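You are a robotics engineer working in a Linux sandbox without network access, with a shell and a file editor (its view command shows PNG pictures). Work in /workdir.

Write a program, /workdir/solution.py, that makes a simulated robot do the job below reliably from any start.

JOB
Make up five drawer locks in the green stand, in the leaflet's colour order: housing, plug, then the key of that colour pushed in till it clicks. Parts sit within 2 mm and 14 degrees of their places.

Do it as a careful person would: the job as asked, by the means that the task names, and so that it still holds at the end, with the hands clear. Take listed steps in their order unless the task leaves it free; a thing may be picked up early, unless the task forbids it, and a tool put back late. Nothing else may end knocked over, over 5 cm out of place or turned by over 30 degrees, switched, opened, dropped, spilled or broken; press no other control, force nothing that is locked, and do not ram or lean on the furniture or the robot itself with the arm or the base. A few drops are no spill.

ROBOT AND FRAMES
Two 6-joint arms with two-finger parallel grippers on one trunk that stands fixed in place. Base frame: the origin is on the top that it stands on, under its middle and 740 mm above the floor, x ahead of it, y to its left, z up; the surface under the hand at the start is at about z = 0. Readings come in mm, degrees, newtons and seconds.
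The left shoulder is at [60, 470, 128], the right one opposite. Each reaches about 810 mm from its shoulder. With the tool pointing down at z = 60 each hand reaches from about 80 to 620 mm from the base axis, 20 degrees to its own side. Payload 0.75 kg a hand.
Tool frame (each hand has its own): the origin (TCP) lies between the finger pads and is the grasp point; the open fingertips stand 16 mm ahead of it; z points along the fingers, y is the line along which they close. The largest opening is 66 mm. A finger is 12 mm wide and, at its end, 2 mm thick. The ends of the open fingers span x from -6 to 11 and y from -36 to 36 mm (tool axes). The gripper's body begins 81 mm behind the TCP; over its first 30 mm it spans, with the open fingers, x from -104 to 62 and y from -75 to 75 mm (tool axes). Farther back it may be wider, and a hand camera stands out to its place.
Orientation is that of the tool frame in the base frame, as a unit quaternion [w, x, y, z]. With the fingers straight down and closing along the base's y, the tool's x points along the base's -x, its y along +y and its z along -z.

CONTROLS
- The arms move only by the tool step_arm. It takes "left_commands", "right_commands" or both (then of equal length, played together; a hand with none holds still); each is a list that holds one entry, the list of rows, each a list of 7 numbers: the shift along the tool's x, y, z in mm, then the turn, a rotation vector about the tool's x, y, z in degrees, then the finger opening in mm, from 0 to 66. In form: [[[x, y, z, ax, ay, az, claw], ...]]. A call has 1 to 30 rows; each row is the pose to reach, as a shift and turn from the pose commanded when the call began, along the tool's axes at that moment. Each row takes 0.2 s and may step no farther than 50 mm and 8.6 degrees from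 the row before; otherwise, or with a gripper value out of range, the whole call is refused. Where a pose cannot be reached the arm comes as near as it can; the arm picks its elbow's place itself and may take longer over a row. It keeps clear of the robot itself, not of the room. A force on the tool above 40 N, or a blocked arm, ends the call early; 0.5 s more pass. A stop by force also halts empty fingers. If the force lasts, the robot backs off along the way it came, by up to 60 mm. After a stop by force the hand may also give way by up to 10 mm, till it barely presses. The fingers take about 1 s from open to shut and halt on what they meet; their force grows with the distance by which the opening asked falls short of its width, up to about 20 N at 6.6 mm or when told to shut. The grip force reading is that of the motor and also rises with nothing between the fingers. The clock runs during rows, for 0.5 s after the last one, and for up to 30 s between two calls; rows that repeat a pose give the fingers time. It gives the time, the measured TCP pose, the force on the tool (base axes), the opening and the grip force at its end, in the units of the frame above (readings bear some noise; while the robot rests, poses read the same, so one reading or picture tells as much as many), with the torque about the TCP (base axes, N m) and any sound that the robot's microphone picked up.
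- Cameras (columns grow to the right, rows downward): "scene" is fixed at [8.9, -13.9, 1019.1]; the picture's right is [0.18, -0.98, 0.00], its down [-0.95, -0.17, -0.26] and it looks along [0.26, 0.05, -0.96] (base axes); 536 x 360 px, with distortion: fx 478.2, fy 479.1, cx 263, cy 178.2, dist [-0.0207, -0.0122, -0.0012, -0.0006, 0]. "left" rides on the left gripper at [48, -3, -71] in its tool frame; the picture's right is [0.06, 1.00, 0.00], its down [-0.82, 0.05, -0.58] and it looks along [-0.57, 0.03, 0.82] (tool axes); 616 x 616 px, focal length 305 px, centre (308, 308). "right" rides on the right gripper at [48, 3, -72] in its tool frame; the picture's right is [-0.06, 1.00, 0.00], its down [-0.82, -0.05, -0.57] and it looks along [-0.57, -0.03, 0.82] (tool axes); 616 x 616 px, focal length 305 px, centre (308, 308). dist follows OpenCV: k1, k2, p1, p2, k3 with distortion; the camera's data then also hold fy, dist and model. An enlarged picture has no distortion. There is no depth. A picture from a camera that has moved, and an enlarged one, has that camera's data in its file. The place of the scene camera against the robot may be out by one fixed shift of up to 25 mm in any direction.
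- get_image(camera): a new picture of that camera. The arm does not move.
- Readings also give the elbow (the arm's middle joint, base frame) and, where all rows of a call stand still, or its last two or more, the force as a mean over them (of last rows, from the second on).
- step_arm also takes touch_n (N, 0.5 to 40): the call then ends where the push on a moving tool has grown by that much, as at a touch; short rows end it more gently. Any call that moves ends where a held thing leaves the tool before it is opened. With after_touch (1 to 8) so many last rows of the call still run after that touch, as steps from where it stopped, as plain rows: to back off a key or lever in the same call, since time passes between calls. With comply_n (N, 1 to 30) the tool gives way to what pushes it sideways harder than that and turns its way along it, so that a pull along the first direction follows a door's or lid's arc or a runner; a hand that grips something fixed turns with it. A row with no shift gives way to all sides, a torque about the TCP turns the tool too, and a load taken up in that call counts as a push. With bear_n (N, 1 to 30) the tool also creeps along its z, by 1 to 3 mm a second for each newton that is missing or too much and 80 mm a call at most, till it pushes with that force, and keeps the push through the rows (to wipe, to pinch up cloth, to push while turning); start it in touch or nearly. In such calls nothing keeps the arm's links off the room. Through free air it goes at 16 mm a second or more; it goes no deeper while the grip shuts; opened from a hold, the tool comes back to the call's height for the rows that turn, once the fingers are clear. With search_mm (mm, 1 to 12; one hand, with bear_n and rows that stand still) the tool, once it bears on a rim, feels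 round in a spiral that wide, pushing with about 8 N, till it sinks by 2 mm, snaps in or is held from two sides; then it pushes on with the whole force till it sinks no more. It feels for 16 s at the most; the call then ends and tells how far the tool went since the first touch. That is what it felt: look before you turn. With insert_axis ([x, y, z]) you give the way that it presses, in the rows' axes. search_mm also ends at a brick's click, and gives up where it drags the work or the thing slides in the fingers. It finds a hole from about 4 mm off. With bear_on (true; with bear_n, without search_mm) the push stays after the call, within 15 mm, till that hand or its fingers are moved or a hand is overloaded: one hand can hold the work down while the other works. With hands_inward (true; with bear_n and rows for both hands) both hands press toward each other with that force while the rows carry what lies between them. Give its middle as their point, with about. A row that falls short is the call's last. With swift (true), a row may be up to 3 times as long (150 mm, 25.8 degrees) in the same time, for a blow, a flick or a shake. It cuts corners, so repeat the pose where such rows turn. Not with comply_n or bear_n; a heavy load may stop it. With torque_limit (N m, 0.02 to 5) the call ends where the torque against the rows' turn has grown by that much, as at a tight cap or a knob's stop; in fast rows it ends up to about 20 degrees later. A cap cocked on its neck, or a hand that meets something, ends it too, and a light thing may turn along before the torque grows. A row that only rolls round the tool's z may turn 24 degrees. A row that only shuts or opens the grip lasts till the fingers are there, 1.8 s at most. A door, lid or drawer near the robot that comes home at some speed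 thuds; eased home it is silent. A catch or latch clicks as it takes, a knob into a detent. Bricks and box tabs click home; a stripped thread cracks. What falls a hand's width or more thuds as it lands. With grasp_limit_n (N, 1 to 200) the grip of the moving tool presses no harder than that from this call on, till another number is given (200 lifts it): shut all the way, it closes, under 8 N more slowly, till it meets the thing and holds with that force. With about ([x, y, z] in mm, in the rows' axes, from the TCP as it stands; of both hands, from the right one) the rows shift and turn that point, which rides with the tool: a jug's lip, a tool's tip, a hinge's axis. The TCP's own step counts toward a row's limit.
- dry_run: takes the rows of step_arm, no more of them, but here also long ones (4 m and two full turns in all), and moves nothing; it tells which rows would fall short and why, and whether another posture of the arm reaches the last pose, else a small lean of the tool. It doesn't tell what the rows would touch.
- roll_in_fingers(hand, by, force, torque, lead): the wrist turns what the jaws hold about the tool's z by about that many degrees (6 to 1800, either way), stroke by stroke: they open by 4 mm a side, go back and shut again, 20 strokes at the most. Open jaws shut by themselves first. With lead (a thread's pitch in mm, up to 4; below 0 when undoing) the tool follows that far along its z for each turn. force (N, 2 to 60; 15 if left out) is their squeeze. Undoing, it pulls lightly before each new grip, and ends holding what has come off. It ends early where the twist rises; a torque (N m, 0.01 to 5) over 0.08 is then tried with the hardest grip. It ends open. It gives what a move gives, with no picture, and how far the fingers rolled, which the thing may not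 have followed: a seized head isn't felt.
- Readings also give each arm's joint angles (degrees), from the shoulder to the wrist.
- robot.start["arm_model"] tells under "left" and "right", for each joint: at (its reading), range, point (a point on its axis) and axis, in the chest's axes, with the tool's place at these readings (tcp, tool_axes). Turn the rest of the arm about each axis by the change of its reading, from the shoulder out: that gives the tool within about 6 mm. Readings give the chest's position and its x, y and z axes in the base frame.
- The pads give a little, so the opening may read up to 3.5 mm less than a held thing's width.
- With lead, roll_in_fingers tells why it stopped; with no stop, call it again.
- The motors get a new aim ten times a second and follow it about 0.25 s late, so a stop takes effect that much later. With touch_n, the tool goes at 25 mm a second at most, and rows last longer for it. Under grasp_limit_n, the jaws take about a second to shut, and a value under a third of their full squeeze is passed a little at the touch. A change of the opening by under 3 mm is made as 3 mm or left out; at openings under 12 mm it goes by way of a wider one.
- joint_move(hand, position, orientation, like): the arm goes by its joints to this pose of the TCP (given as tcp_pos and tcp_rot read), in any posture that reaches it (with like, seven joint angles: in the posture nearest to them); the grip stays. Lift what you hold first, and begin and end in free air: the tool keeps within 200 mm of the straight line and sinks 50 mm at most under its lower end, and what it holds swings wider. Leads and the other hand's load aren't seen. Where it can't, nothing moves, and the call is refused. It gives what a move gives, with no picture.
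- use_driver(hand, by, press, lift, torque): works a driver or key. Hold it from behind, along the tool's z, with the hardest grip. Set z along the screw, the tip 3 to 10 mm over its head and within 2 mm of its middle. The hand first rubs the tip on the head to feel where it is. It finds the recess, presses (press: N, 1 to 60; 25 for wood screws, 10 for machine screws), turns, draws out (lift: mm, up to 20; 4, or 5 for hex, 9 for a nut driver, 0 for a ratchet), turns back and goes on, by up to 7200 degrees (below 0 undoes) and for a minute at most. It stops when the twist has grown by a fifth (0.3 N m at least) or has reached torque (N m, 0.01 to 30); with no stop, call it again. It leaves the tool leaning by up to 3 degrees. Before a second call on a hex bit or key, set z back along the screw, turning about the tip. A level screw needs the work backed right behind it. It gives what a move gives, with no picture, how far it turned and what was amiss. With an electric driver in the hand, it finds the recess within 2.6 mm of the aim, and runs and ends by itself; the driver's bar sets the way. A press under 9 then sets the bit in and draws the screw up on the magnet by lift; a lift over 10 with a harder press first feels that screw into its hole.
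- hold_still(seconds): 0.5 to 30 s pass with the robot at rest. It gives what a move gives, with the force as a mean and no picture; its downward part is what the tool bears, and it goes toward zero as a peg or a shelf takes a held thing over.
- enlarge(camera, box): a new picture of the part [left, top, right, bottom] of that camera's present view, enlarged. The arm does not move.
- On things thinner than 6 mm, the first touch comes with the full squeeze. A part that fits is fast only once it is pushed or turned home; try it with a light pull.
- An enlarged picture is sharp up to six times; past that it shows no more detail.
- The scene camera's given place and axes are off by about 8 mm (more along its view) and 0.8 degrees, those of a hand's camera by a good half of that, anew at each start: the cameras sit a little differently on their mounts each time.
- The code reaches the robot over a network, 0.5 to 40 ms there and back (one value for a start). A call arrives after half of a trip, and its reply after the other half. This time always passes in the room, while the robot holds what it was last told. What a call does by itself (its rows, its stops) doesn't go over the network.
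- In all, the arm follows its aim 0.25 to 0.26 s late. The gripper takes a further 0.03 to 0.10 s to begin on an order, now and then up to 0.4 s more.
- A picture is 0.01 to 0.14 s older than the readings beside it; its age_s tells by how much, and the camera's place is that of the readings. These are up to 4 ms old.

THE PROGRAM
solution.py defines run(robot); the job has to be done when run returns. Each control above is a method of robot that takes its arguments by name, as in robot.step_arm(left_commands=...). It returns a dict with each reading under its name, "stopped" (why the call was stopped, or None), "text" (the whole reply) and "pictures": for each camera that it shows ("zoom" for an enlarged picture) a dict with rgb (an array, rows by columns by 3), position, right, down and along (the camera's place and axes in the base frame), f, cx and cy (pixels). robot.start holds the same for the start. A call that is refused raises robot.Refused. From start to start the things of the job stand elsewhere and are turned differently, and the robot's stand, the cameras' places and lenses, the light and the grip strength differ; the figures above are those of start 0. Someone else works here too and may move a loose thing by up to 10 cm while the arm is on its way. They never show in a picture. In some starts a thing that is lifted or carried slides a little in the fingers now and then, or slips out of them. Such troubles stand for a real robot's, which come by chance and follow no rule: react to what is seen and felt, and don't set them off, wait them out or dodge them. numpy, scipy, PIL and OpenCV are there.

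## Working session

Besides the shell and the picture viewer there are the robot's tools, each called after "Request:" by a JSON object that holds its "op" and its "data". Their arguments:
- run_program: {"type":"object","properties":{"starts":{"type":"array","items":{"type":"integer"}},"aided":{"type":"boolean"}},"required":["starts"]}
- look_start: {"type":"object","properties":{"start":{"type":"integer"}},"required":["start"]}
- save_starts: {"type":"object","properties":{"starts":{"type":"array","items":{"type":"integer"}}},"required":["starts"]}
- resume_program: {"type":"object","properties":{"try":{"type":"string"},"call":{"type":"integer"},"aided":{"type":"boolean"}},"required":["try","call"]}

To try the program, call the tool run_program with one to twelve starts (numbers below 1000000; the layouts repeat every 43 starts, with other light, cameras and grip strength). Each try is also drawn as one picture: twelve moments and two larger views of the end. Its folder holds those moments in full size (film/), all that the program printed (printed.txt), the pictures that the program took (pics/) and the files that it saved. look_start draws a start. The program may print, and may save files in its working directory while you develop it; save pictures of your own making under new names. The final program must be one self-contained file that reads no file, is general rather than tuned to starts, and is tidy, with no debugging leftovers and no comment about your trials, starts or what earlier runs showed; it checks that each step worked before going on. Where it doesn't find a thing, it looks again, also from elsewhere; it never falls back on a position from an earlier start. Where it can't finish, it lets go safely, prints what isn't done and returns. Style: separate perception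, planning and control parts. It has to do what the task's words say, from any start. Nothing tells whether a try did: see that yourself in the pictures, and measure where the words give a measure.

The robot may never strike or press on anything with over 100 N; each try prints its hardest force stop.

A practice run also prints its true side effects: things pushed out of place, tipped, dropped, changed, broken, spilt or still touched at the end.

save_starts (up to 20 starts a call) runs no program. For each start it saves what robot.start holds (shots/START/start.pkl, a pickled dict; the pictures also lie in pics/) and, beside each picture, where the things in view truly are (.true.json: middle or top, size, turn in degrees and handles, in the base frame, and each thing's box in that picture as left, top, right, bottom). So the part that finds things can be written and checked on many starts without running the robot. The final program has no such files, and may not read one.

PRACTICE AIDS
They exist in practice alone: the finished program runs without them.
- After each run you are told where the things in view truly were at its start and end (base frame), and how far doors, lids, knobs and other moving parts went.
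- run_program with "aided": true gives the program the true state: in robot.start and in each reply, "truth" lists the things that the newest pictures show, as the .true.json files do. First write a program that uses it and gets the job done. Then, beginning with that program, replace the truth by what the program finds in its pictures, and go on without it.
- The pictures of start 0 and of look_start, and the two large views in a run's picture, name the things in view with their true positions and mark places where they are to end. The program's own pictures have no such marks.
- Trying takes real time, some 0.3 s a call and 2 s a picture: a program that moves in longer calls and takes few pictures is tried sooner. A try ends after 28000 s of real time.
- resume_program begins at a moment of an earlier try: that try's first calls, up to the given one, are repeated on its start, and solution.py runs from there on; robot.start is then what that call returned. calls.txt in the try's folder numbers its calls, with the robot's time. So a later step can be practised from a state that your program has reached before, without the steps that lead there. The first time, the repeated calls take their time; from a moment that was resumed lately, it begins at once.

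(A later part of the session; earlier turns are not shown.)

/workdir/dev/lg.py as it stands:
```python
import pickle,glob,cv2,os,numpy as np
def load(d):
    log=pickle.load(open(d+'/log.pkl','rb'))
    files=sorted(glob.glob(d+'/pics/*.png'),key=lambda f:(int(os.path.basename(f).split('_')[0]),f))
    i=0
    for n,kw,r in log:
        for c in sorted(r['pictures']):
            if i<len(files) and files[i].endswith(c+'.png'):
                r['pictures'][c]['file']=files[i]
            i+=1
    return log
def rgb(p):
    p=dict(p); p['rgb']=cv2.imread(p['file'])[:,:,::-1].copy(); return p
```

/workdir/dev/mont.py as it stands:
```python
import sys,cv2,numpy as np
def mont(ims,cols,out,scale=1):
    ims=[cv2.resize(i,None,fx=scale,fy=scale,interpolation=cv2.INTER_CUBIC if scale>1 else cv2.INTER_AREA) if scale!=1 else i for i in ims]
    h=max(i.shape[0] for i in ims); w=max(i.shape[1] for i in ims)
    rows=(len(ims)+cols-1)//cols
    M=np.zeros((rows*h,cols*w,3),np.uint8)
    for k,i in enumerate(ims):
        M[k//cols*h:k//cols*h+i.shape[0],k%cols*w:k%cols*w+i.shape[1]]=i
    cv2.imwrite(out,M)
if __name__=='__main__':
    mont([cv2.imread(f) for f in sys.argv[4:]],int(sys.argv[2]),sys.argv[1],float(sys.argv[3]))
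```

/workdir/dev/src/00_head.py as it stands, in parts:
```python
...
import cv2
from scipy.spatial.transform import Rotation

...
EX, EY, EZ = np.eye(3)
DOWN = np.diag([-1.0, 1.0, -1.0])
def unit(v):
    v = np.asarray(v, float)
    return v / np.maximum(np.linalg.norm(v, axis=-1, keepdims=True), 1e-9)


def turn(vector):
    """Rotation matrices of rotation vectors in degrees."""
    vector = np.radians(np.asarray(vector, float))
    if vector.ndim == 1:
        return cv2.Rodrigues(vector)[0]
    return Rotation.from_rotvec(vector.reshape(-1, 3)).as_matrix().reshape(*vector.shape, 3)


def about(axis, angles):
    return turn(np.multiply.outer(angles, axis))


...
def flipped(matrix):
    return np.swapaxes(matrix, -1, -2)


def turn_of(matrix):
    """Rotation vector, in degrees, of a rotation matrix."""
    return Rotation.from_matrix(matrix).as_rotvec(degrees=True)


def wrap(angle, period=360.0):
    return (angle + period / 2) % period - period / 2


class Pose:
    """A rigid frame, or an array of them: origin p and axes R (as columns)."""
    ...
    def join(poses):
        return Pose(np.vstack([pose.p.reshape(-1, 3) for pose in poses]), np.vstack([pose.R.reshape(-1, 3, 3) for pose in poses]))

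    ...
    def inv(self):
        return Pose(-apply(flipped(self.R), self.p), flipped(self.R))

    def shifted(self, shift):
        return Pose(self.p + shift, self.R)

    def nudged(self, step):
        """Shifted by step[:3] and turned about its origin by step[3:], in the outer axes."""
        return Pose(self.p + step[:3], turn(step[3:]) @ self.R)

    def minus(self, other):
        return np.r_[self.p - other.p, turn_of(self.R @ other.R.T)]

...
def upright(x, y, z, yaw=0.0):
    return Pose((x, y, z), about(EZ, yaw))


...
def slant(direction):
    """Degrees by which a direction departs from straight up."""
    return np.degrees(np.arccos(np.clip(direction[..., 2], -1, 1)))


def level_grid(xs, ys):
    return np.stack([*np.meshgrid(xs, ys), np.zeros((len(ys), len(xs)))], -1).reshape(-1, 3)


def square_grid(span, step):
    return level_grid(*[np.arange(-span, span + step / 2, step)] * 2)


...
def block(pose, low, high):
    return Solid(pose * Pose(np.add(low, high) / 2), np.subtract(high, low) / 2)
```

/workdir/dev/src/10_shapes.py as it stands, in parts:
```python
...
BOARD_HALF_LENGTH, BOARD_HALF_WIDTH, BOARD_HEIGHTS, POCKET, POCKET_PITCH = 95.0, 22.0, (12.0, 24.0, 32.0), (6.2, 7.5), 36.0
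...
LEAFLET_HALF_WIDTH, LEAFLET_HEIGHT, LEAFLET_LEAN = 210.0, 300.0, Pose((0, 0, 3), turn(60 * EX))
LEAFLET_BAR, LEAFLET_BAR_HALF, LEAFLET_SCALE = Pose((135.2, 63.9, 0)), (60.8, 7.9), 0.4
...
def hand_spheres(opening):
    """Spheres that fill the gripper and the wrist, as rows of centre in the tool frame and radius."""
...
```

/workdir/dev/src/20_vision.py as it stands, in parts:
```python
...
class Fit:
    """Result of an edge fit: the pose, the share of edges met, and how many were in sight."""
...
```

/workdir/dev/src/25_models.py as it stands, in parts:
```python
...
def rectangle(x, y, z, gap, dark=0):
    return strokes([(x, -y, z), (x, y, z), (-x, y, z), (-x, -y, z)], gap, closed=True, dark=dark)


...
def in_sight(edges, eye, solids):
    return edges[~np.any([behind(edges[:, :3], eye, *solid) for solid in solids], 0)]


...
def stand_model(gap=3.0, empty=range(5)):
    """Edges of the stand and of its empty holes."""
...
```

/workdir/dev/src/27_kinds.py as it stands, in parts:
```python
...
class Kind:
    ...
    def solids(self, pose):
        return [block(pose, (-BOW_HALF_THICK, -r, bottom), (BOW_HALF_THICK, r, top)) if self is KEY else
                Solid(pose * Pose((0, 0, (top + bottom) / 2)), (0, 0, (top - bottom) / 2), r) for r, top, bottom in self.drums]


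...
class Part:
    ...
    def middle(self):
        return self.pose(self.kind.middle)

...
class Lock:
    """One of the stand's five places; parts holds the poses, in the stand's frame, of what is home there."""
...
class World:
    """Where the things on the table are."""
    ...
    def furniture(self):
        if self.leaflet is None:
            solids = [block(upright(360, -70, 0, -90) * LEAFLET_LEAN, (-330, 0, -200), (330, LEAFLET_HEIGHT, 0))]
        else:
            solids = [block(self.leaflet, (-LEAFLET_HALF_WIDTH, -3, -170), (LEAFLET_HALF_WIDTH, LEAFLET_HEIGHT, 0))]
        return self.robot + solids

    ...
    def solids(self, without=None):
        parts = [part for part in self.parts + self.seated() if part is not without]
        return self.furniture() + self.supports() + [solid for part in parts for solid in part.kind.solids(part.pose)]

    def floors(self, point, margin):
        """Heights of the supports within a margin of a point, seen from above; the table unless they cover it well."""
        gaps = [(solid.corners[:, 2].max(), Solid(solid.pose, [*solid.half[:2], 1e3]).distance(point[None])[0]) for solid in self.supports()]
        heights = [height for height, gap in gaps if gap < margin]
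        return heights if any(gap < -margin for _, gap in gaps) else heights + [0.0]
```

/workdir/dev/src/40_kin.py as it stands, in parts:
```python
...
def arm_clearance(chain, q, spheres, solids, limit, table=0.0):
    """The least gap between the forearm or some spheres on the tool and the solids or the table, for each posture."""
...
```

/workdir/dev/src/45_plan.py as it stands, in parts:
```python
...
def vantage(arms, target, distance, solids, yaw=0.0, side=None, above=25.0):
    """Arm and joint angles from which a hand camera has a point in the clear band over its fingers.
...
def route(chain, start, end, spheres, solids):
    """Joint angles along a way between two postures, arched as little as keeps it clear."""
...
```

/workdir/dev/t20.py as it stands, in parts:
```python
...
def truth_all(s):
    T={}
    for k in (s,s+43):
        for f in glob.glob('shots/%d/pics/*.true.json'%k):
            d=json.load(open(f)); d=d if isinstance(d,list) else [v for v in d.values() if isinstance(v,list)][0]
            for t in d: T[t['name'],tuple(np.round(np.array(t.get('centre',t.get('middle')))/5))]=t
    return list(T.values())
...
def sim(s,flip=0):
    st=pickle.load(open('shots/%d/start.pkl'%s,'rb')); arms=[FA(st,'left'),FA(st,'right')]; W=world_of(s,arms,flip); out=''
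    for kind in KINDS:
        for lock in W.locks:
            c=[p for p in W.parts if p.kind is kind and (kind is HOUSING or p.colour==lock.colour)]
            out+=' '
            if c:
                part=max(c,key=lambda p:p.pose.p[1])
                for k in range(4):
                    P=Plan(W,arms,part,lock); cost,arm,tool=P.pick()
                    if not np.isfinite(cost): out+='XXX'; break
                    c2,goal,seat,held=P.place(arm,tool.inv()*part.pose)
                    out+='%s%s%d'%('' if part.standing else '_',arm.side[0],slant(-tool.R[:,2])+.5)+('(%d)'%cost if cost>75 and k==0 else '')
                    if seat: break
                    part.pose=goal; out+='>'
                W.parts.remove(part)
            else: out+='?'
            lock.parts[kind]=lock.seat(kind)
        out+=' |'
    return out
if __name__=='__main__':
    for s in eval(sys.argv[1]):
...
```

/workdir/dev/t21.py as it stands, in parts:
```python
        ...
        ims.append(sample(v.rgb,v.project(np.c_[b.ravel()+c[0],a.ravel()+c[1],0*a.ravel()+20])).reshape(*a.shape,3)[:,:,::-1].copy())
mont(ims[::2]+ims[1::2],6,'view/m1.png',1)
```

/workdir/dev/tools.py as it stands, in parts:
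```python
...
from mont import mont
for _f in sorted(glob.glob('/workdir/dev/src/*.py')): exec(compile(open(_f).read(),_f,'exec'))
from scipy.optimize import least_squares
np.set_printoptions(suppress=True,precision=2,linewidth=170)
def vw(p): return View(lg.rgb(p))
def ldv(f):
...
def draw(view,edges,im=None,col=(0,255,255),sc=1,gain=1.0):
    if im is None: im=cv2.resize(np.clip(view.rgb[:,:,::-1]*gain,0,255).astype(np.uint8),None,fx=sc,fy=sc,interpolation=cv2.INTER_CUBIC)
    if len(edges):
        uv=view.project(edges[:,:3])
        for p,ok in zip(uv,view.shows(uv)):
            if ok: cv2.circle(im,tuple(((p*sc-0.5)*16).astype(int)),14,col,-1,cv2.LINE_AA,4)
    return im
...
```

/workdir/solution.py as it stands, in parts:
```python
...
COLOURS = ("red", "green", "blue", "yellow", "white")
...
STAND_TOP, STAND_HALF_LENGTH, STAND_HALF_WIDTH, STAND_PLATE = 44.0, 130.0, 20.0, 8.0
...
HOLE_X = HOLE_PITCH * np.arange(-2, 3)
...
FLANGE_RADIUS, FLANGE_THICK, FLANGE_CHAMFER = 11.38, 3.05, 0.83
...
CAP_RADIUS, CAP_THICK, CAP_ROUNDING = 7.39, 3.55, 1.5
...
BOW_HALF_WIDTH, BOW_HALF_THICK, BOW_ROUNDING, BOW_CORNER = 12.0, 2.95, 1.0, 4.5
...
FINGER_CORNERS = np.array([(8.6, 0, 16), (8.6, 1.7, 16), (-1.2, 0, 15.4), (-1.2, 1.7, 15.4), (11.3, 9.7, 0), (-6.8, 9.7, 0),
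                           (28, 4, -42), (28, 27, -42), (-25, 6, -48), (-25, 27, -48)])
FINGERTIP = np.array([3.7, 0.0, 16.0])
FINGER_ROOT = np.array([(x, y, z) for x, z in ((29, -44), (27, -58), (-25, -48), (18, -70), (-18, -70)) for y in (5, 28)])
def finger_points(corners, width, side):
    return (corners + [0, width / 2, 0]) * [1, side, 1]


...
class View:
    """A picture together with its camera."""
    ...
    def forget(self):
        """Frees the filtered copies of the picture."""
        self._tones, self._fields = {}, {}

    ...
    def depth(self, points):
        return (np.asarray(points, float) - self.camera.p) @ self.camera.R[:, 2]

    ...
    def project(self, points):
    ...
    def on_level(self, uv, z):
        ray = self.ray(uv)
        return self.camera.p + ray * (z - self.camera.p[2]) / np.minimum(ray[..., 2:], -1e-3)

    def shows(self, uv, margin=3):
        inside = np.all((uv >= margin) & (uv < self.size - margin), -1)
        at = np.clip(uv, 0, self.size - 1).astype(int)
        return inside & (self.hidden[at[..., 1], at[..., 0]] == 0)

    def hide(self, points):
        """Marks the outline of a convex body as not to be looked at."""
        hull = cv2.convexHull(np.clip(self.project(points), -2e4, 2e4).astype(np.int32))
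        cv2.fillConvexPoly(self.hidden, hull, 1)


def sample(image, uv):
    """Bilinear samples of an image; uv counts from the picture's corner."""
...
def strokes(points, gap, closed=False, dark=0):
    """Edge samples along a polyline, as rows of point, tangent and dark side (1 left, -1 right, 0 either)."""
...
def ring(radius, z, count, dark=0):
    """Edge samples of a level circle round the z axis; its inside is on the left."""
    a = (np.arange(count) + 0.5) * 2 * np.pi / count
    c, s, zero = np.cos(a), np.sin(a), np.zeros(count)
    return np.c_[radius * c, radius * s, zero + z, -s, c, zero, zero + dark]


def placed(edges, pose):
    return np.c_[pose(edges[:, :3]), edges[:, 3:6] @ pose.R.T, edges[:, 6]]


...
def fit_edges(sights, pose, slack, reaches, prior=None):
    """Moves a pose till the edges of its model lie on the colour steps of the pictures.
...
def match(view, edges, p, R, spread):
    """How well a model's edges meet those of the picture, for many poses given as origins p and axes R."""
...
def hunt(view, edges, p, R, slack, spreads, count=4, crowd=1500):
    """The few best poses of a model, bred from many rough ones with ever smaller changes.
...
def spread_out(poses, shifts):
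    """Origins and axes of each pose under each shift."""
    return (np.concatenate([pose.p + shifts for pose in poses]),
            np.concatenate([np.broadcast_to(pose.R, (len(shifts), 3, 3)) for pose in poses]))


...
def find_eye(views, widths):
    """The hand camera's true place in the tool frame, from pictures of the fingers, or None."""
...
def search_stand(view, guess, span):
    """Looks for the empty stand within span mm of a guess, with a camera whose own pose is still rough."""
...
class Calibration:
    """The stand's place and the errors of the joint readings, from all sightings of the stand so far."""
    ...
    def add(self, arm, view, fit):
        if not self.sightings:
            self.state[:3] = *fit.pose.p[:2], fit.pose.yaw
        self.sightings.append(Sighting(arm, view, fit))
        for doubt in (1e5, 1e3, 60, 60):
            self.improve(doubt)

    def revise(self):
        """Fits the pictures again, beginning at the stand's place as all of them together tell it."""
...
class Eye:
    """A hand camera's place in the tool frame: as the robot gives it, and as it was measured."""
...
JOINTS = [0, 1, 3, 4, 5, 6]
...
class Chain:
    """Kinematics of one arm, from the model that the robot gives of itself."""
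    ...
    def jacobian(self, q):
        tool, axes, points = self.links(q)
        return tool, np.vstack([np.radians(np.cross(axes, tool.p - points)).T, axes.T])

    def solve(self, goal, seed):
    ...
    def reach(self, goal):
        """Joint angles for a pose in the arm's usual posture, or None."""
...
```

```bash
cd /workdir; cat >> dev/src/25_models.py <<'E'


def board_model(height, gap=4.0):
    x, y = BOARD_HALF_LENGTH, BOARD_HALF_WIDTH
    parts = [rectangle(x, y, 0, gap), rectangle(x, y, -height, gap)]
    parts += [strokes([(sx * x, sy * y, 0), (sx * x, sy * y, -height)], gap) for sx in (1, -1) for sy in (1, -1)]
    if height == BOARD_HEIGHTS[1]:
        parts += [placed(rectangle(*POCKET, 0, gap), Pose((k * POCKET_PITCH, 0, 0))) for k in range(-2, 3)]
    edges = np.vstack(parts)
    return lambda eye: in_sight(edges, eye, [((-x, -y, -height), (x, y, 0))])


def leaflet_model(gap=6.0):
    sheet = placed(rectangle(LEAFLET_HALF_WIDTH, LEAFLET_HEIGHT / 2, 0, gap, dark=-1), Pose(EY * LEAFLET_HEIGHT / 2))
    edges = np.vstack([sheet, placed(rectangle(*LEAFLET_BAR_HALF, 0, gap / 3, dark=1), LEAFLET_BAR)])
    return lambda eye: edges


def bench_model(locks, gap=1.5):
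    """Edges of the stand with all that is home in it."""
    stand = stand_model(gap, [lock.index for lock in locks if not lock.parts])
    seated = [(kind.model(0.6 * gap, seated=True), lock.parts[kind], kind is list(lock.parts)[-1]) for lock in locks for kind in lock.parts]

    def model(eye):
        parts = [stand(eye)]
        for part, pose, topmost in seated:
            edges = part(pose.inv()(eye))
            parts.append(placed(edges if topmost else edges[np.hypot(*edges[:, :2].T) > FLANGE_RADIUS - 1], pose))
        return np.vstack(parts)

    return model
E
cat > dev/src/35_find.py <<'E'


# ---------------------------------------------------------------- perception: finding things

HUES = {"red": 0.0, "yellow": 46.0, "green": 135.0, "blue": 213.0}


def colour_misfits(rgb):
    """How far a colour is from each of COLOURS; under 1 is a match."""
    hue, saturation, _ = cv2.cvtColor(np.float32([[rgb]]), cv2.COLOR_RGB2HSV)[0, 0]
    return np.array([saturation / 0.3 if name == "white" else
                     max(abs(wrap(hue - HUES[name])) / (40 if name in ("green", "blue") else 20), 0.3 / max(saturation, 0.01))
                     for name in COLOURS])


def colour_of(view, kind, pose):
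    """The colour of a plug's cap or a key's bow, or None if it has none of the five."""
    eye = pose.inv()(view.camera.p)
    if kind is PLUG:
        out = ring(1.0, 0, 36)[:, :3]
        points = np.vstack([6.0 * out, CAP_RADIUS * out - 2.4 * EZ])
        normals = np.vstack([0 * out + EZ, out])
    else:
        y, z = (a.ravel() for a in np.meshgrid(np.linspace(-7, 7, 6), np.linspace(-9, -17, 6)))
        points = np.vstack([np.c_[0 * y + np.sign(eye[0]) * BOW_HALF_THICK, y, z], np.c_[0 * y, y, 0 * y]])
        normals = np.repeat([np.sign(eye[0]) * EX, EZ], len(y), 0)
    uv = view.project(pose(points))
    seen = view.shows(uv) & (normals @ unit(eye) > 0.25)
    if seen.sum() < 5:
        return None
    colours = sample(view.rgb, uv[seen]).astype(float)
    strong = colours[np.argsort(np.ptp(colours, axis=1))[len(colours) // 2:]]
    misfits = colour_misfits(np.median(strong, 0))
    return COLOURS[misfits.argmin()] if misfits.min() < 1 else None


def find_leaflet(view):
    """The leaflet's pose, or None."""
    rough = [upright(490, -70, 0, yaw) * LEAFLET_LEAN for yaw in np.arange(-106, -73, 2.5)]
    shifts = level_grid(np.arange(-150, 151, 8.0), np.arange(-200, 201, 8.0))
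    poses = hunt(view, leaflet_model(10.0)(None), *spread_out(rough, shifts), [6, 6, 0.7, 1.5], [9, 7, 5, 3])
    fit = max((fit_edges([(view, leaflet_model())], pose, [10, 10, 3, 1, 1, 3], [8, 6, 4, 3, 2]) for pose in poses), key=lambda fit: fit.evidence)
    return fit.pose if fit.score > 0.5 and fit.count > 80 else None


def read_leaflet(view, leaflet):
    """The colours from hole 1 to hole 5, as the leaflet draws them from above; None if they aren't clear."""
    edges = rectangle(*LEAFLET_BAR_HALF, 0, 2.0, dark=1)
    bar = fit_edges([(view, lambda eye: edges)], leaflet * LEAFLET_BAR, [8, 8, 8, 1, 1, 1], [10, 7, 5, 3, 2, 1])
    misfits = []
    for x in LEAFLET_SCALE * HOLE_X:
        uv = view.project(bar.pose(square_grid(1.8, 0.6) + x * EX))
        if not view.shows(uv).all():
            return None
        misfits.append(colour_misfits(sample(view.rgb, uv).mean(0)))
    holes, colours = linear_sum_assignment(misfits)
    return [COLOURS[k] for k in colours] if bar.score > 0.6 and np.array(misfits)[holes, colours].max() < 1.5 else None


def find_boards(views):
    """The wooden boards: found by their colour in a map of the table, then fitted by their edges."""
    xs, ys = np.arange(-60, 620, 3.0), np.arange(-620, 640, 3.0)
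    cells = level_grid(xs, ys) + 20 * EZ
    warmth, weight = np.zeros(len(cells)), np.zeros(len(cells))
    for view in views:
        uv = view.project(cells)
        seen = view.shows(uv) & (view.depth(cells) > 50)
        tone = np.log(sample(view.rgb, uv[seen]) + 20.0) if seen.any() else np.zeros((0, 3))
        steep = unit(view.camera.p - cells[seen])[:, 2] ** 6
        warmth[seen] += steep * (tone[:, 0] - tone[:, 2])
        weight[seen] += steep
    seen = weight > 0
    warmth[seen] /= weight[seen]
    wood = np.float32(seen * (np.clip((warmth - np.median(warmth[seen]) - 0.08) / 0.2, 0, 1) - 0.35)).reshape(len(ys), len(xs))
    yaws, kernel, scores = np.arange(0, 180, 3.0), square_grid(114, 3.0), []
    for yaw in yaws:
        x, y, _ = np.abs(kernel @ about(EZ, yaw)).T
        out = np.maximum(x - BOARD_HALF_LENGTH, y - BOARD_HALF_WIDTH).reshape(77, 77)
        scores.append(cv2.filter2D(wood, -1, np.float32(1.0 * (out < 0) - 0.7 * ((out > 0) & (out < 12))) / (out < 0).sum()).ravel())
    best, which, boards = np.max(scores, 0), np.argmax(scores, 0), []
    while len(boards) < len(BOARD_HEIGHTS) and best.max() > 0.3:
        k = best.argmax()
        near = [view for view in views if view.shows(view.project(cells[k] + np.outer([-80, 0, 80], about(EZ, yaws[which[k]])[:, 0]))).any()]
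        fits = [fit_edges([(view, board_model(height)) for view in near], upright(*cells[k, :2], height, yaws[which[k]]),
                          [8, 8, 0.7, 0.2, 0.2, 3], [10, 8, 6, 4, 3, 2, 1.5]) for height in BOARD_HEIGHTS]
        height, fit = max(zip(BOARD_HEIGHTS, fits), key=lambda pair: pair[1].evidence)
        note(board=(best.max(), [round(f.evidence) for f in fits], round(fit.score, 2)))  #DBG
        if fit.score > 0.35:
            boards.append(upright(*fit.pose.p[:2], height, fit.pose.yaw))
        best[block(upright(*cells[k], yaws[which[k]]), (-150, -38, -50), (150, 38, 50)).distance(cells) < 0] = 0
        for view in near:
            view.forget()
    return boards


def busy_spots(view, world):
    """Pixels round which edges run every way and aren't those of the stand or a board: likely parts, with their strength."""
    scale = view.scale(view.on_level(view.size / 2, 15))
    gx, gy = (cv2.Sobel(view.tone(1.0), cv2.CV_32F, *axis) / 4 for axis in ((1, 0), (0, 1)))
    xx, xy, yy = ((a * b).mean(-1) for a, b in ((gx, gx), (gx, gy), (gy, gy)))
    known = view.hidden.copy()
    for pose, model in [(world.stand, stand_model(1.0))] + [(board, board_model(board.p[2], 1.0)) for board in world.boards]:
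        uv = view.project(pose(model(pose.inv()(view.camera.p))[:, :3]))
        u, v = uv[view.shows(uv, 0)].astype(int).T
        known[v, u] = 1
    known = cv2.dilate(known, cv2.getStructuringElement(cv2.MORPH_ELLIPSE, (2 * int(2.0 * scale) + 1,) * 2))
    size = xx + yy
    weight = (known == 0) * size / (size ** 2 + 0.07 ** 4)
    xx, xy, yy = (cv2.GaussianBlur(np.float32(weight * a), (0, 0), 7 * scale) for a in (xx, xy, yy))
    busy = (xx + yy) / 2 - np.hypot((xx - yy) / 2, xy)
    peaks = (busy == cv2.dilate(busy, np.ones((2 * int(8 * scale) + 1,) * 2, np.uint8))) & (busy > 0.018)
    return [(busy[v, u], np.array([u, v]) + 0.5) for v, u in zip(*np.nonzero(peaks))]


def identify(view, uv, world, kinds=KINDS, span=12.0):
    """The part that a view shows near a pixel, and how well it fits; None if there is none."""
    shifts, rough = square_grid(span, 2.0), []
    for kind in kinds:
        mark = np.array([0, 0, -11.0]) if kind is KEY else kind.middle
        for name, rests in kind.rests.items():
            in_holder = kind is KEY and name == "standing"
            height = rests[0](mark)[2]
            coarse = kind.model(2.0, seated=in_holder)
            for floor in [0.0] if in_holder else world.floors(view.on_level(uv, height + 10), 14):
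                centre, found = view.on_level(uv, floor + height), []
                for yaw in np.arange(0, 360 if name == "lying" else 180, 15.0):
                    base = upright(*centre[:2], floor, yaw) * Pose(-rests[0](mark) * [1, 1, 0])
                    pose = base * rests[0]
                    edges = coarse(pose.inv()(view.camera.p))
                    scores = match(view, edges, *spread_out([pose], shifts), 1.5 * view.scale(centre))
                    found.append((scores.max() * len(edges), base.shifted(shifts[scores.argmax()])))
                for _, base in sorted(found, key=lambda pair: -pair[0])[:3 if name == "lying" else 2]:
                    fit = fit_edges([(view, coarse)], base * rests[0], [3, 3, 1, 2, 2, 8], [2.5, 1.7, 1.2])
                    rough.append((fit.evidence, kind, in_holder, [fit.pose * rests[0].inv() * rest for rest in rests]))
    options = []
    for _, kind, in_holder, poses in sorted(rough, key=lambda entry: -entry[0])[:5]:
        model = kind.model(1.0, seated=in_holder)
        fit = max((fit_edges([(view, model)], pose, [2, 2, 1.5, 2, 2, 5], [1.5, 1.2, 1, 0.8, 0.6]) for pose in poses), key=lambda fit: fit.evidence)
        colour = None if kind is HOUSING else colour_of(view, kind, fit.pose)
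        if kind is HOUSING or colour:
            options.append((Part(kind, fit.pose, colour), fit))
    return max(options, key=lambda option: option[1].evidence, default=None)


def find_parts(views, world):
    """The loose parts in some views, each with its fit."""
    spots, found = [], []
    for view in views:
        for strength, uv in busy_spots(view, world):
            point = view.on_level(uv, 20)
            off_table = min(solid.distance(point[None])[0] for solid in world.furniture()) < 0 or not -40 < point[0] < 620 or abs(point[1]) > 640
            if not off_table:
                whole = view.shows(uv + 17 * view.scale(point) * ring(1, 0, 12)[:, :2]).mean()
                spots.append((strength * whole ** 3 * unit(view.camera.p - point)[2], view, uv))
        view.forget()
    for _, view, uv in sorted(spots, key=lambda spot: -spot[0]):
        if any(covers(view, part, uv) for part in world.seated() + [part for part, _ in found]):
            continue
        result = identify(view, uv, world)
        view.forget()
        note(spot=(_, view.on_level(uv, 20), result and (result[0].kind.name, result[0].colour, result[0].middle, result[1].score, result[1].count)))  #DBG
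        if result and result[1].score > 0.46 and result[1].evidence > 20:
            rivals = [pair for pair in found if np.linalg.norm(pair[0].middle - result[0].middle) < 13]
            if all(result[1].evidence > fit.evidence for _, fit in rivals):
                found = [pair for pair in found if pair not in rivals] + [result]
    return found


def covers(view, part, uv):
    """Whether a part's outline in a view takes in a pixel."""
    hull = cv2.convexHull(np.float32(view.project(part.pose(part.kind.hull(3.0)))))
    return cv2.pointPolygonTest(hull, tuple(map(float, uv)), False) >= 0


def locate(view, kind, guess, slack, seated=False):
    """Fits a part that lies within some slack of a guess: mm across the line of sight and along it, degrees of tilt and turn."""
    across, along, tilt, spin = slack
    model, coarse = kind.model(seated=seated), kind.model(2.0, seated=seated)
    random = np.random.default_rng(0)
    steps = random.normal(size=(2500, 3)) * across + random.normal(size=(2500, 1)) * along * unit(guess.p - view.camera.p)
    turns = guess.R @ turn(random.normal(size=(2500, 3)) * [tilt, tilt, spin])
    starts = hunt(view, coarse(guess.inv()(view.camera.p)), guess.p + steps, turns, [0.8, along / 2, tilt / 2, spin / 2], [1.2, 0.9, 0.6], 3, 800)
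    loose = np.r_[[max(across, along)] * 3, tilt, tilt, spin]
    fits = [fit_edges([(view, model)], start, loose, [1, 0.7, 0.5, 0.35, 0.3], guess) for start in starts]
    fits.append(fit_edges([(view, model)], guess, loose, [2.5, 2, 1.5, 1, 0.7, 0.5, 0.35, 0.3]))
    return max(fits, key=lambda fit: fit.evidence)
E
cat > dev/src/50_arm.py <<'E'


# ---------------------------------------------------------------- control: one arm

# Degrees by which friction lets each joint trail its aim.
DEAD_BAND = np.array([0.12, 0.8, 0.48, 0.2, 0.25, 0.2])
WIDE = 66.0


class Mishap(Exception):
    """A step didn't work out; the job goes on from a fresh look."""


class Arm:
    """One arm with its gripper and camera. q are the motors' readings, q + offset the true joint angles."""

    def __init__(self, robot, side):
        self.robot, self.side = robot, side
        self.sign = 1 if side == "left" else -1
        self.chain = Chain(robot.start, side)
        self.claw, self.heard = WIDE, []
        self.lag, self.offset = np.zeros(6), np.zeros(6)
        self.read(robot.start)
        self.eye = Eye(self.chain.pose(self.q).inv() * View(robot.start["pictures"][side]).camera)

    @property
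    def pose(self):
        return self.chain.pose(self.q + self.offset)

    def read(self, reply):
        w, x, y, z = reply[self.side + "_tcp_rot"]
        read = Pose(reply[self.side + "_tcp_pos"], Rotation.from_quat([x, y, z, w]).as_matrix())
        q = np.array(reply[self.side + "_joint angles"])[JOINTS]
        tool, jac = self.chain.jacobian(q)
        self.q = q + np.linalg.solve(jac.T @ jac + np.eye(6), jac.T @ read.minus(tool))
        self.width = reply[self.side + "_grip_width"]
        self.force = np.array(reply[self.side + "_contact_force"])
        if reply.get("heard"):
            self.heard.append(str(reply["heard"]))

    def look(self, at=None, size=None, box=None):
        """A picture from the hand: the whole, or enlarged to a box of pixels or to so many mm round a point."""
        if at is not None:
            whole = View(self.robot.start["pictures"][self.side])
            whole.camera = self.pose * self.eye.pose
            half = int(np.clip(size / 2 * whole.scale(at), whole.size[0] / 12, whole.size[0] / 2))
            u, v = np.clip(whole.project(at), half, whole.size - half).astype(int).tolist()
            box = [u - half, v - half, u + half, v + half]
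        if box is None:
            view = View(self.robot.get_image(camera=self.side)["pictures"][self.side])
        else:
            view = View(self.robot.enlarge(camera=self.side, box=box)["pictures"]["zoom"])
        q = self.chain.solve(view.camera * self.eye.given.inv(), self.q)
        if q is not None:
            self.lag, self.q = self.lag + self.q - q, q
        tool = self.pose
        view.camera = tool * self.eye.pose
        for side in (1, -1):
            for corners in (FINGER_CORNERS, FINGER_ROOT):
                view.hide(tool(finger_points(corners, self.width, side)))
        margin = 2 * int(0.25 * view.scale(tool(FINGERTIP))) + 3
        view.hidden = cv2.dilate(view.hidden, np.ones((margin, margin), np.uint8))
        note(cam=view.camera, tool=tool, width=self.width, side=self.side)  #DBG
        return view

    def send(self, aims, claw=None, **options):
        """Plays rows whose aims are given as motor angles; tells why the call was stopped, if it was."""
        self.claw = self.claw if claw is None else float(claw)
        steps = self.chain.pose(self.q + self.lag).inv() * self.chain.pose(np.array(aims))
        rows = np.c_[steps.p, turn_of(steps.R), np.full(len(aims), self.claw)].tolist()
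        before = self.q
        reply = self.robot.step_arm(**{self.side + "_commands": [rows]}, **options)
        self.read(reply)
        moved = self.q - before
        trust = np.clip((np.abs(moved) - 0.1) / 3.0, 0, 1) * 0.7 + 0.3 * (np.abs(moved) > 0.1)
        self.lag = aims[-1] - self.q
        self.lag += trust * (np.sign(moved) * DEAD_BAND - self.lag)
        if reply["stopped"]:
            self.lag = np.zeros(6)
        return reply["stopped"]

    def grip(self, opening):
        self.send([self.q + self.lag] * 3, opening)

    def relax(self):
        """Takes back the push that the arm has built up against something."""
        self.send([self.q] * 2)

    def follow(self, path, step=33.0, claw=None, touch=None):
        """Moves along true joint angles, so many mm a row. With a touch in N, tells whether that ended it."""
        tools = self.chain.pose(path)
        turns = np.linalg.norm(turn_of(tools.R[1:] @ flipped(tools.R[:-1])), axis=1)
        rows = np.r_[0, np.maximum(np.linalg.norm(np.diff(tools.p, axis=0), axis=1) / step, turns / 6.0).cumsum()]
        at = np.linspace(0, rows[-1], max(2, int(np.ceil(rows[-1])) + 1))
        path = np.stack([np.interp(at, rows, joint) for joint in np.transpose(path)], 1)
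        for first in range(0, len(path) - 1, 28):
            lag, aims = self.lag.copy(), []
            piece = path[first:first + 29]
            for a, b in zip(piece, piece[1:]):
                way = np.sign(b - a) * (np.abs(b - a) > 0.02)
                lag += way * np.maximum(0.85 * DEAD_BAND - way * lag, 0)
                aims.append(b - self.offset + lag)
            stopped = self.send(aims + aims[-1:], claw, **({"touch_n": touch} if touch else {}))
            if stopped and not touch:
                raise Mishap(f"the {self.side} arm was stopped: {stopped}")
            if stopped:
                return True
        return False

    def go(self, *goals, **options):
        """Moves the tool in straight lines through some poses."""
        path, start = [self.q + self.offset], self.pose
        for goal in goals:
            gap = goal.minus(start)
            for t in np.linspace(0, 1, 2 + int(np.abs(gap).max() / 12))[1:]:
                path.append(self.chain.solve(start.nudged(gap * t), path[-1]))
                if path[-1] is None:
                    raise Mishap(f"the {self.side} arm can't reach that far")
            start = goal
        return self.follow(np.array(path), **options)

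    def rise(self, height, **options):
        """Moves straight up, drawing in toward the shoulder where the arm would get too long."""
        tool = self.pose
        inward = unit((self.chain.points[1] - tool.p) * [1, 1, 0])
        goals = tool.shifted(height * EZ + np.outer(np.arange(0, 60, 4.0), inward))
        return self.go(goals[np.argmax(self.chain.reach(goals)[:, 2] > 12)], **options)

    def swing(self, q, solids, load=None, claw=None):
        """Goes to a posture by a clear route; load are spheres in the tool frame that it carries."""
        if q is None or not np.all(np.isfinite(q)):
            raise Mishap(f"the {self.side} arm can't reach that far")
        spheres = hand_spheres(self.width if claw is None else max(claw, self.width))
        spheres = spheres if load is None else np.vstack([spheres, load])
        self.follow(route(self.chain, self.q + self.offset, q, spheres, solids), claw=claw)
        if np.linalg.norm(self.pose.p - self.chain.pose(q).p) > 20:
            raise Mishap(f"the {self.side} arm fell short")
E
cat > dev/src/60_scout.py <<'E'


# ---------------------------------------------------------------- control: looking round

SURVEY_TILES = [[left, 0, left + 250, 250] for left in (0, 183, 366)]

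# Views of the stand for calibration: mm along it from its middle, distance, and the hand's yaw and leans in degrees.
STAND_VIEWS = [(40, 230, 0, 15, 0), (80, 190, 60, 10, -10), (90, 180, -60, 15, 10), (60, 150, 0, 5, 15), (110, 150, 20, -15, -10),
               (20, 170, -20, 30, -5), (100, 130, 0, 10, 0)]


class Scout:
    """Takes the hands round to see things, and keeps the world up to date."""

    def __init__(self, robot):
        self.arms = [Arm(robot, "left"), Arm(robot, "right")]
        self.world = World([arm.chain.points[0] for arm in self.arms])
        self.busy = list(self.arms)

    def park(self, arm):
        if arm in self.busy:
            arm.swing(arm.chain.reach(Pose((270, 480 * arm.sign, 240), DOWN)), self.world.solids(), claw=WIDE)
            self.busy.remove(arm)

    def use(self, arm):
        """Gets the other arm out of the way."""
        for other in self.arms:
            if other is not arm:
                self.park(other)
        self.busy = [arm]

    def view_from(self, target, distance, arms=None, **options):
        """Brings a hand to where its camera looks at a point; None if no hand gets there."""
        arm, q = vantage(arms or self.arms, np.array(target, float), distance, self.world.solids(), **options)
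        if arm is not None:
            self.use(arm)
            arm.swing(q, self.world.solids(), claw=WIDE)
        return arm

    def aim(self, arm, target, distance, yaw, inward, ahead):
        """Turns a hand's camera on a point, leaning farther inward where the arm needs that; tells whether it could."""
        sight = arm.eye.pose.R @ about(EX, 24.0) @ EZ
        for extra in (0, 10, 20, 30):
            R = turn([-arm.sign * (inward + extra), ahead, 0]) @ about(EZ, arm.sign * yaw) @ DOWN
            tool = Pose(target, R) * Pose(-arm.eye.pose.p - distance * sight)
            q = arm.chain.reach(tool)
            if q[2] > 25 and q[4] > 12 and tool.p[2] > 88:
                if arm_clearance(arm.chain, q[None], hand_spheres(WIDE), self.world.solids(), 20.0)[0] > 15:
                    arm.swing(q, self.world.solids())
                    return True
        return False

    def measure_eye(self, arm):
        for openings in ((24.0, WIDE), (36.0, 14.0, WIDE)):
            views, widths = [], []
            for opening in openings:
                arm.grip(opening)
                view = arm.look(arm.pose((3, 0, 5)), 60) if opening < 30 else arm.look()
                view.camera, view.hidden[:] = arm.eye.given, 0
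                views.append(view)
                widths.append(arm.width)
            eye = find_eye(views, widths)
            if eye is not None:
                arm.eye.measured = eye
                return
        raise Mishap(f"the {arm.side} camera doesn't show the fingers")

    def calibrate(self):
        """Finds the stand, and with it where the hands and their cameras truly are."""
        calibration = Calibration(self.arms)
        for arm in self.arms:
            self.use(arm)
            known = self.world.stand is not None
            guess = self.world.stand if known else upright(240, 0, STAND_TOP, -90)
            for k, (shift, distance, yaw) in enumerate([((0, 0, 0), 280, 0), ((-40, 30, 0), 320, 20), ((40, -30, 0), 320, -20)]):
                if self.aim(arm, guess.p + shift, distance, yaw, 25, 0):
                    if arm.eye.measured is arm.eye.given:
                        self.measure_eye(arm)
                    view = arm.look()
                    fit = search_stand(view, guess, 70 if known else 130)
                    note(first=(arm.side, round(fit.score, 2), fit.count))  #DBG
                    if fit.score > 0.55 and fit.count > 150:
                        break
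            else:
                raise Mishap(f"the {arm.side} hand doesn't find the stand")
            calibration.add(arm, view, fit)
            self.world.stand = calibration.stand
            for along, *place in STAND_VIEWS:
                if self.aim(arm, calibration.stand((-arm.sign * along, 0, 0)), *place):
                    view = arm.look()
                    fit = search_stand(view, calibration.stand, 18)
                    view.forget()
                    note(cal=(arm.side, round(fit.score, 2), fit.count, fit.pose.minus(calibration.stand)))  #DBG
                    if fit.score > 0.55:
                        calibration.add(arm, view, fit)
            calibration.revise()
            self.world.stand = calibration.stand
        note(calibrated=calibration.state, scores=[round(s.score, 2) for s in calibration.sightings])  #DBG

    def study_leaflet(self):
        """Finds the leaflet and reads the colour order from it."""
        for across, distance in ((-80, 370), (-170, 330), (10, 350), (-120, 400)):
            arm = self.view_from((520, across, 70), distance, side=(1, 0.05, -0.5))
            leaflet = arm and find_leaflet(arm.look())
            if leaflet is None:
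                continue
            self.world.leaflet, bar = leaflet, leaflet(LEAFLET_BAR.p)
            arm = self.view_from(bar, 0.65 * distance, side=-leaflet.R[:, 2] - 0.4 * EZ)
            order = arm and read_leaflet(arm.look(bar, 190), leaflet)
            note(leaflet=leaflet, order=order)  #DBG
            if order:
                self.world.locks = [Lock(index, colour) for index, colour in enumerate(order)]
                return
        raise Mishap("the leaflet can't be read")

    def survey(self, variant=0):
        """Looks over the whole table for the boards and the loose parts; each variant looks from other places."""
        world, views = self.world, []
        shift, yaw = [((0, 0), 0), ((75, 120), 35), ((-60, -120), -35)][variant % 3]
        columns = (370, 30, -310) if self.arms[0] in self.busy else (-310, 30, 370)
        for k, y in enumerate(columns):
            for x in (110, 275, 440)[::(-1) ** k]:
                arm = self.view_from((x + shift[0], y + shift[1], 15), 275, yaw=yaw)
                for box in SURVEY_TILES if arm else ():
                    views.append(arm.look(box=box))
                    note(tile=len(views))  #DBG
                    views[-1].hide(world.leaflet(rectangle(LEAFLET_HALF_WIDTH + 4, LEAFLET_HEIGHT / 2, 0, 30)[:, :3] + EY * (LEAFLET_HEIGHT / 2 - 3)))
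        world.boards = find_boards(views)
        found = sorted(find_parts(views, world), key=lambda pair: -pair[1].evidence)
        world.parts = [part for part, _ in found]
        note(surveyed=[(p.kind.name, p.colour, p.pose, f.score, f.count) for p, f in found], boards=world.boards, stand=world.stand)  #DBG
E
sed -i 's/^from scipy.spatial.transform import Rotation/from scipy.optimize import linear_sum_assignment\nfrom scipy.spatial.transform import Rotation/' dev/src/00_head.py
cat > dev/logwrap.py <<'E'

_LOG = []
def _plain(x):
    if isinstance(x, Pose): return ('POSE', x.p, x.R)
    if isinstance(x, (list, tuple)): return type(x)(_plain(a) for a in x)
    if isinstance(x, dict): return {k: _plain(a) for k, a in x.items()}
    return x
def note(**kw): _LOG.append(('note', _plain(kw), {'pictures': {}}))
class _Logged:
    def __init__(s, robot):
        s._r = robot; s.start = robot.start; s.Refused = robot.Refused; s.log = _LOG
        s._add('start', {}, robot.start)
    def _add(s, name, kw, r):
        o = {k: v for k, v in r.items() if k != 'pictures'}
        o['pictures'] = {c: {k: v for k, v in p.items() if k != 'rgb'} for c, p in r.get('pictures', {}).items()}
        s.log.append((name, kw, o))
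    def __getattr__(s, name):
        f = getattr(s._r, name)
        def call(**kw):
            try:
                r = f(**kw)
            except s.Refused as e:
                s.log.append((name, kw, {'refused': str(e), 'pictures': {}})); raise
            s._add(name, kw, r); return r
        return call
_run = run
def run(robot):
    import pickle
    del _LOG[:]
    try:
        _run(_Logged(robot))
    finally:
        pickle.dump(_LOG, open('log.pkl', 'wb'))
E
cat > dev/build.py <<'E'
import sys,glob,re
final='--final' in sys.argv
extra=[a for a in sys.argv[1:] if a.endswith('.py')]
src=''.join(open(f).read() for f in sorted(glob.glob('dev/src/*.py')))
for f in extra: src+='\n'+open(f).read()
if final: src=''.join(l for l in src.splitlines(True) if not l.rstrip().endswith('#DBG'))
else: src+=open('dev/logwrap.py').read()
src=re.sub(r'\n{4,}','\n\n\n',src)
open('solution.py','w').write(src.rstrip()+'\n')
compile(src,'solution.py','exec')
E
cat > dev/x7.py <<'E'
def run(robot):
    import time
    S=Scout(robot); t=time.process_time()
    S.calibrate(); t1=time.process_time(); S.study_leaflet(); t2=time.process_time(); S.survey()
    print([l.colour for l in S.world.locks],len(S.world.parts),[b.p[2] for b in S.world.boards],'%.0f %.0f %.0f'%(t1-t,t2-t1,time.process_time()-t2))
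    for a in S.arms: S.park(a)
    robot.get_image(camera='scene')
E
python3 - <<'E'
p='/workdir/dev/tools.py'; s=open(p).read()
s=s.replace("from scipy.optimize import least_squares","from scipy.optimize import least_squares\nNOTES=[]\ndef note(**kw): NOTES.append(kw)")
open(p,'w').write(s)
E
python3 dev/build.py dev/x7.py
```

```text
(no output)
```

Request:
{"op": "run_program", "data": {"starts": [30], "aided": true}}

```text
start 30: the program ran to its end; ended at 132 s after 83 calls; force stops 0; side effects: none; picture: runs/017_start30/film.png
truly, at the start (base frame, mm): drawer lock housing middle [314.0, 91.0, 12.0], turned 133.0 degrees; green-capped plug middle [426.0, 256.0, 17.0], turned -171.0 degrees; drawer lock housing middle [204.0, 250.0, 12.0], turned 22.0 degrees; blue-capped plug middle [226.0, 109.0, 7.0], turned -100.0 degrees; drawer lock housing middle [158.0, 260.0, 12.0], turned -70.0 degrees; white-capped plug middle [191.0, 111.0, 17.0], turned -128.0 degrees; drawer lock housing middle [231.0, 145.0, 12.0], turned -165.0 degrees; red-capped plug middle [162.0, 384.0, 17.0], turned -44.0 degrees; drawer lock housing middle [327.0, -66.0, 12.0], turned -152.0 degrees; yellow-capped plug middle [160.0, 160.0, 17.0], turned 77.0 degrees; green key middle [156.0, -192.0, 31.0], turned -79.0 degrees; blue key middle [177.0, -298.0, 31.0], turned -79.0 degrees; white key middle [163.0, -227.0, 31.0], turned -79.0 degrees; red key middle [149.0, -157.0, 31.0], turned -79.0 degrees; yellow key middle [170.0, -263.0, 31.0], turned -79.0 degrees; leaflet middle [494.0, -52.0, 133.0], turned -94.0 degrees
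truly, at the end (base frame, mm): drawer lock housing middle [314.0, 91.0, 12.0], turned 133.0 degrees; green-capped plug middle [426.0, 256.0, 17.0], turned -171.0 degrees; drawer lock housing middle [204.0, 250.0, 12.0], turned 22.0 degrees; blue-capped plug middle [226.0, 109.0, 7.0], turned -100.0 degrees; drawer lock housing middle [158.0, 260.0, 12.0], turned -70.0 degrees; white-capped plug middle [191.0, 111.0, 17.0], turned -128.0 degrees; drawer lock housing middle [231.0, 145.0, 12.0], turned -165.0 degrees; red-capped plug middle [162.0, 384.0, 17.0], turned -44.0 degrees; drawer lock housing middle [327.0, -66.0, 12.0], turned -152.0 degrees; yellow-capped plug middle [160.0, 160.0, 17.0], turned 77.0 degrees; green key middle [156.0, -192.0, 31.0], turned -79.0 degrees; blue key middle [177.0, -298.0, 31.0], turned -79.0 degrees; white key middle [163.0, -227.0, 31.0], turned -79.0 degrees; red key middle [149.0, -157.0, 31.0], turned -79.0 degrees; yellow key middle [170.0, -263.0, 31.0], turned -79.0 degrees; shell board middle [231.0, 287.0, 6.0], turned -83.0 degrees
['green', 'blue', 'white', 'red', 'yellow'] 27 [np.float64(12.0), np.float64(24.0), np.float64(32.0)] 16 1 58
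```

```bash
cd /workdir; cat > dev/an.py <<'E'
from tools import *
import pickle,time
def unplain(x):
    if isinstance(x,tuple) and len(x)==3 and isinstance(x[0],str) and x[0]=='POSE': return Pose(x[1],x[2])
    if isinstance(x,(list,tuple)): return type(x)(unplain(a) for a in x)
    if isinstance(x,dict): return {k:unplain(a) for k,a in x.items()}
    return x
KN={k.name:k for k in KINDS}
class Run:
    def __init__(s,d):
        s.d=d if d.startswith('runs') else 'runs/'+d; s.log=[(n,unplain(kw),r) for n,kw,r in lg.load(s.d)]; s.start=int(s.d.split('start')[1])
    def notes(s,key): return [(i,kw) for i,(n,kw,r) in enumerate(s.log) if n=='note' and key in kw]
    def view(s,i):
        while not (s.log[i][0]=='note' and 'cam' in s.log[i][1]): i-=1
        kw=s.log[i][1]; v=vw(list(s.log[i-1][2]['pictures'].values())[0]); v.camera=kw['cam']; tool=kw['tool']; v.tool=tool
        for side in (1,-1):
            for c in (FINGER_CORNERS,FINGER_ROOT): v.hide(tool(finger_points(c,kw['width'],side)))
        m=2*int(0.25*v.scale(tool(FINGERTIP)))+3; v.hidden=cv2.dilate(v.hidden,np.ones((m,m),np.uint8)); return v
    def truth(s):
        T={}
        L=[t for n,kw,r in s.log for t in r.get('truth',[])]
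        if not L:
            for k in (s.start%43,s.start%43+43):
                for f in glob.glob('shots/%d/pics/*.true.json'%k): L+=json.load(open(f))['things']
        for t in L: T.setdefault((t['name'],tuple(np.round(np.array(t['centre'])/8))),t)
        return list(T.values())
    def survey(s,k=0):
        W=World([(60,470,0),(60,-470,0)]); i,kw=s.notes('surveyed')[k]; W.stand=kw['stand']; W.boards=kw['boards']; l=s.notes('leaflet')[-1][1]; W.leaflet=l['leaflet']
        W.locks=[Lock(j,c) for j,c in enumerate(l['order'])]
        lo=s.notes('surveyed')[k-1][0] if k else 0
        V=[s.view(j) for j,_ in s.notes('tile') if lo<j<i]
        for v in V: v.hide(W.leaflet(rectangle(LEAFLET_HALF_WIDTH + 4, LEAFLET_HEIGHT / 2, 0, 30)[:, :3] + EY * (LEAFLET_HEIGHT / 2 - 3)))
        return W,V,[(Part(KN[n],p,c),Fit(p,sc,ct)) for n,c,p,sc,ct in kw['surveyed']]
def name_of(p): return 'drawer lock housing' if p.kind is HOUSING else p.colour+('-capped plug' if p.kind is PLUG else ' key')
def compare(found,T,verbose=True):
    T=[t for t in T if 'housing' in t['name'] or 'capped' in t['name'] or t['name'].endswith(' key')]; used=set(); out=[]; good=[]
    for p,f in found:
        c=[(np.linalg.norm(p.middle-t['centre']),j) for j,t in enumerate(T) if t['name']==name_of(p)]
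        d,j=min(c) if c else (99,-1)
        if d<12 and j not in used and p.standing==(T[j]['tilt']<20): used.add(j); good.append((f.score,f.evidence,d,p.kind.name[0]+('' if p.standing else '_')))
        else: out.append('FALSE %s %s %s tilt%.0f s%.2f e%.0f'%(p.kind.name,p.colour,p.middle.round(),slant(p.pose.R[:,2]),f.score,f.evidence))
    out+=['MISS %s %s t%d'%(t['name'],t['centre'],t['tilt']) for j,t in enumerate(T) if j not in used]
    return ' '.join('%s%.0f/%.0f'%(k,100*s,e) for s,e,d,k in sorted(good)[:15])+' maxd %.1f'%max([g[2] for g in good]+[0]),out
def show(V,found,W,sc=0.45,cols=6,spots=False):
    ims=[]
    for v in V:
        im=np.clip(v.rgb[:,:,::-1]*1.25,0,255).astype(np.uint8); n=0
        for p,f in found:
            if v.shows(v.project(p.middle)): n+=1; im=draw(v,placed(p.kind.model(1.5)(p.pose.inv()(v.camera.p)),p.pose),im)
        for b in W.boards: im=draw(v,placed(board_model(b.p[2])(b.inv()(v.camera.p)),b),im,(255,255,0))
        if spots:
            for s,uv in busy_spots(v,W): n+=1; cv2.circle(im,tuple(uv.astype(int)),8,(0,0,255),2); cv2.putText(im,'%.0f'%(s*1000),tuple(uv.astype(int)+12),0,1,(0,0,255),2)
            v.forget()
        if n: ims.append(im)
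    mont(ims,cols,'view/m1.png',sc)
if __name__=='__main__':
    R=Run(sys.argv[1]); W,V,F=R.survey(); g,o=compare(F,R.truth()); print(g); print('\n'.join(o))
    print([kw['first'] for i,kw in R.notes('first')],R.notes('calibrated')[0][1],[kw['board'] for i,kw in R.notes('board')],len(R.notes('spot')))
    show(V,F,W,0.5,6,True)
E
python3 dev/an.py 017_start30
```

```text
h51/44 h51/46 h56/56 h58/51 h59/61 p62/60 p64/57 p66/64 p69/71 k78/66 k80/88 k81/90 k86/47 maxd 10.4
FALSE key yellow [ 160. -227.   31.] tilt2 s0.83 e68
FALSE housing None [323. 158.  34.] tilt81 s0.65 e55
FALSE housing None [349. 343.   9.] tilt74 s0.55 e51
FALSE housing None [ 271. -175.   14.] tilt88 s0.49 e46
FALSE housing None [ 87. 583.  12.] tilt90 s0.49 e45
FALSE housing None [349. 170.  37.] tilt91 s0.56 e45
FALSE key yellow [ 149. -117.   32.] tilt5 s0.53 e41
FALSE housing None [325. 274.  35.] tilt82 s0.46 e38
FALSE plug yellow [334. 340.  26.] tilt81 s0.48 e38
FALSE housing None [263. 119.  16.] tilt74 s0.51 e36
FALSE housing None [360. 285.   9.] tilt76 s0.60 e35
FALSE housing None [425. 155.  11.] tilt88 s0.47 e34
FALSE key white [120. 448.  32.] tilt1 s0.53 e30
FALSE key white [273.  91.   3.] tilt90 s0.79 e21
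MISS blue-capped plug [226.0, 109.0, 7.0] t90
MISS white key [163.0, -227.0, 31.0] t0
[('left', 0.59, 474), ('right', 0.75, 460)] {'calibrated': array([266.52, -31.42, -90.42,  -0.74,  -0.21,   0.13,   2.3 ,  -0.72,   2.62,   0.25,   0.14,  -0.03,  -1.69,  -0.54,   0.55,   3.27,   0.41,  -0.06,  -0.36,   0.18,
        -0.01]), 'scores': [0.59, 0.6, 0.61, 0.71, 0.65, 0.61, 0.62, 0.7, 0.75, 0.71, 0.78, 0.8, 0.74, 0.74, 0.77]} [(np.float32(0.7442748), [76, -30, 14], 0.57), (np.float32(0.6804969), [42, 118, 68], 0.79), (np.float32(0.55977434), [42, 33, 80], 0.62)] 56
```

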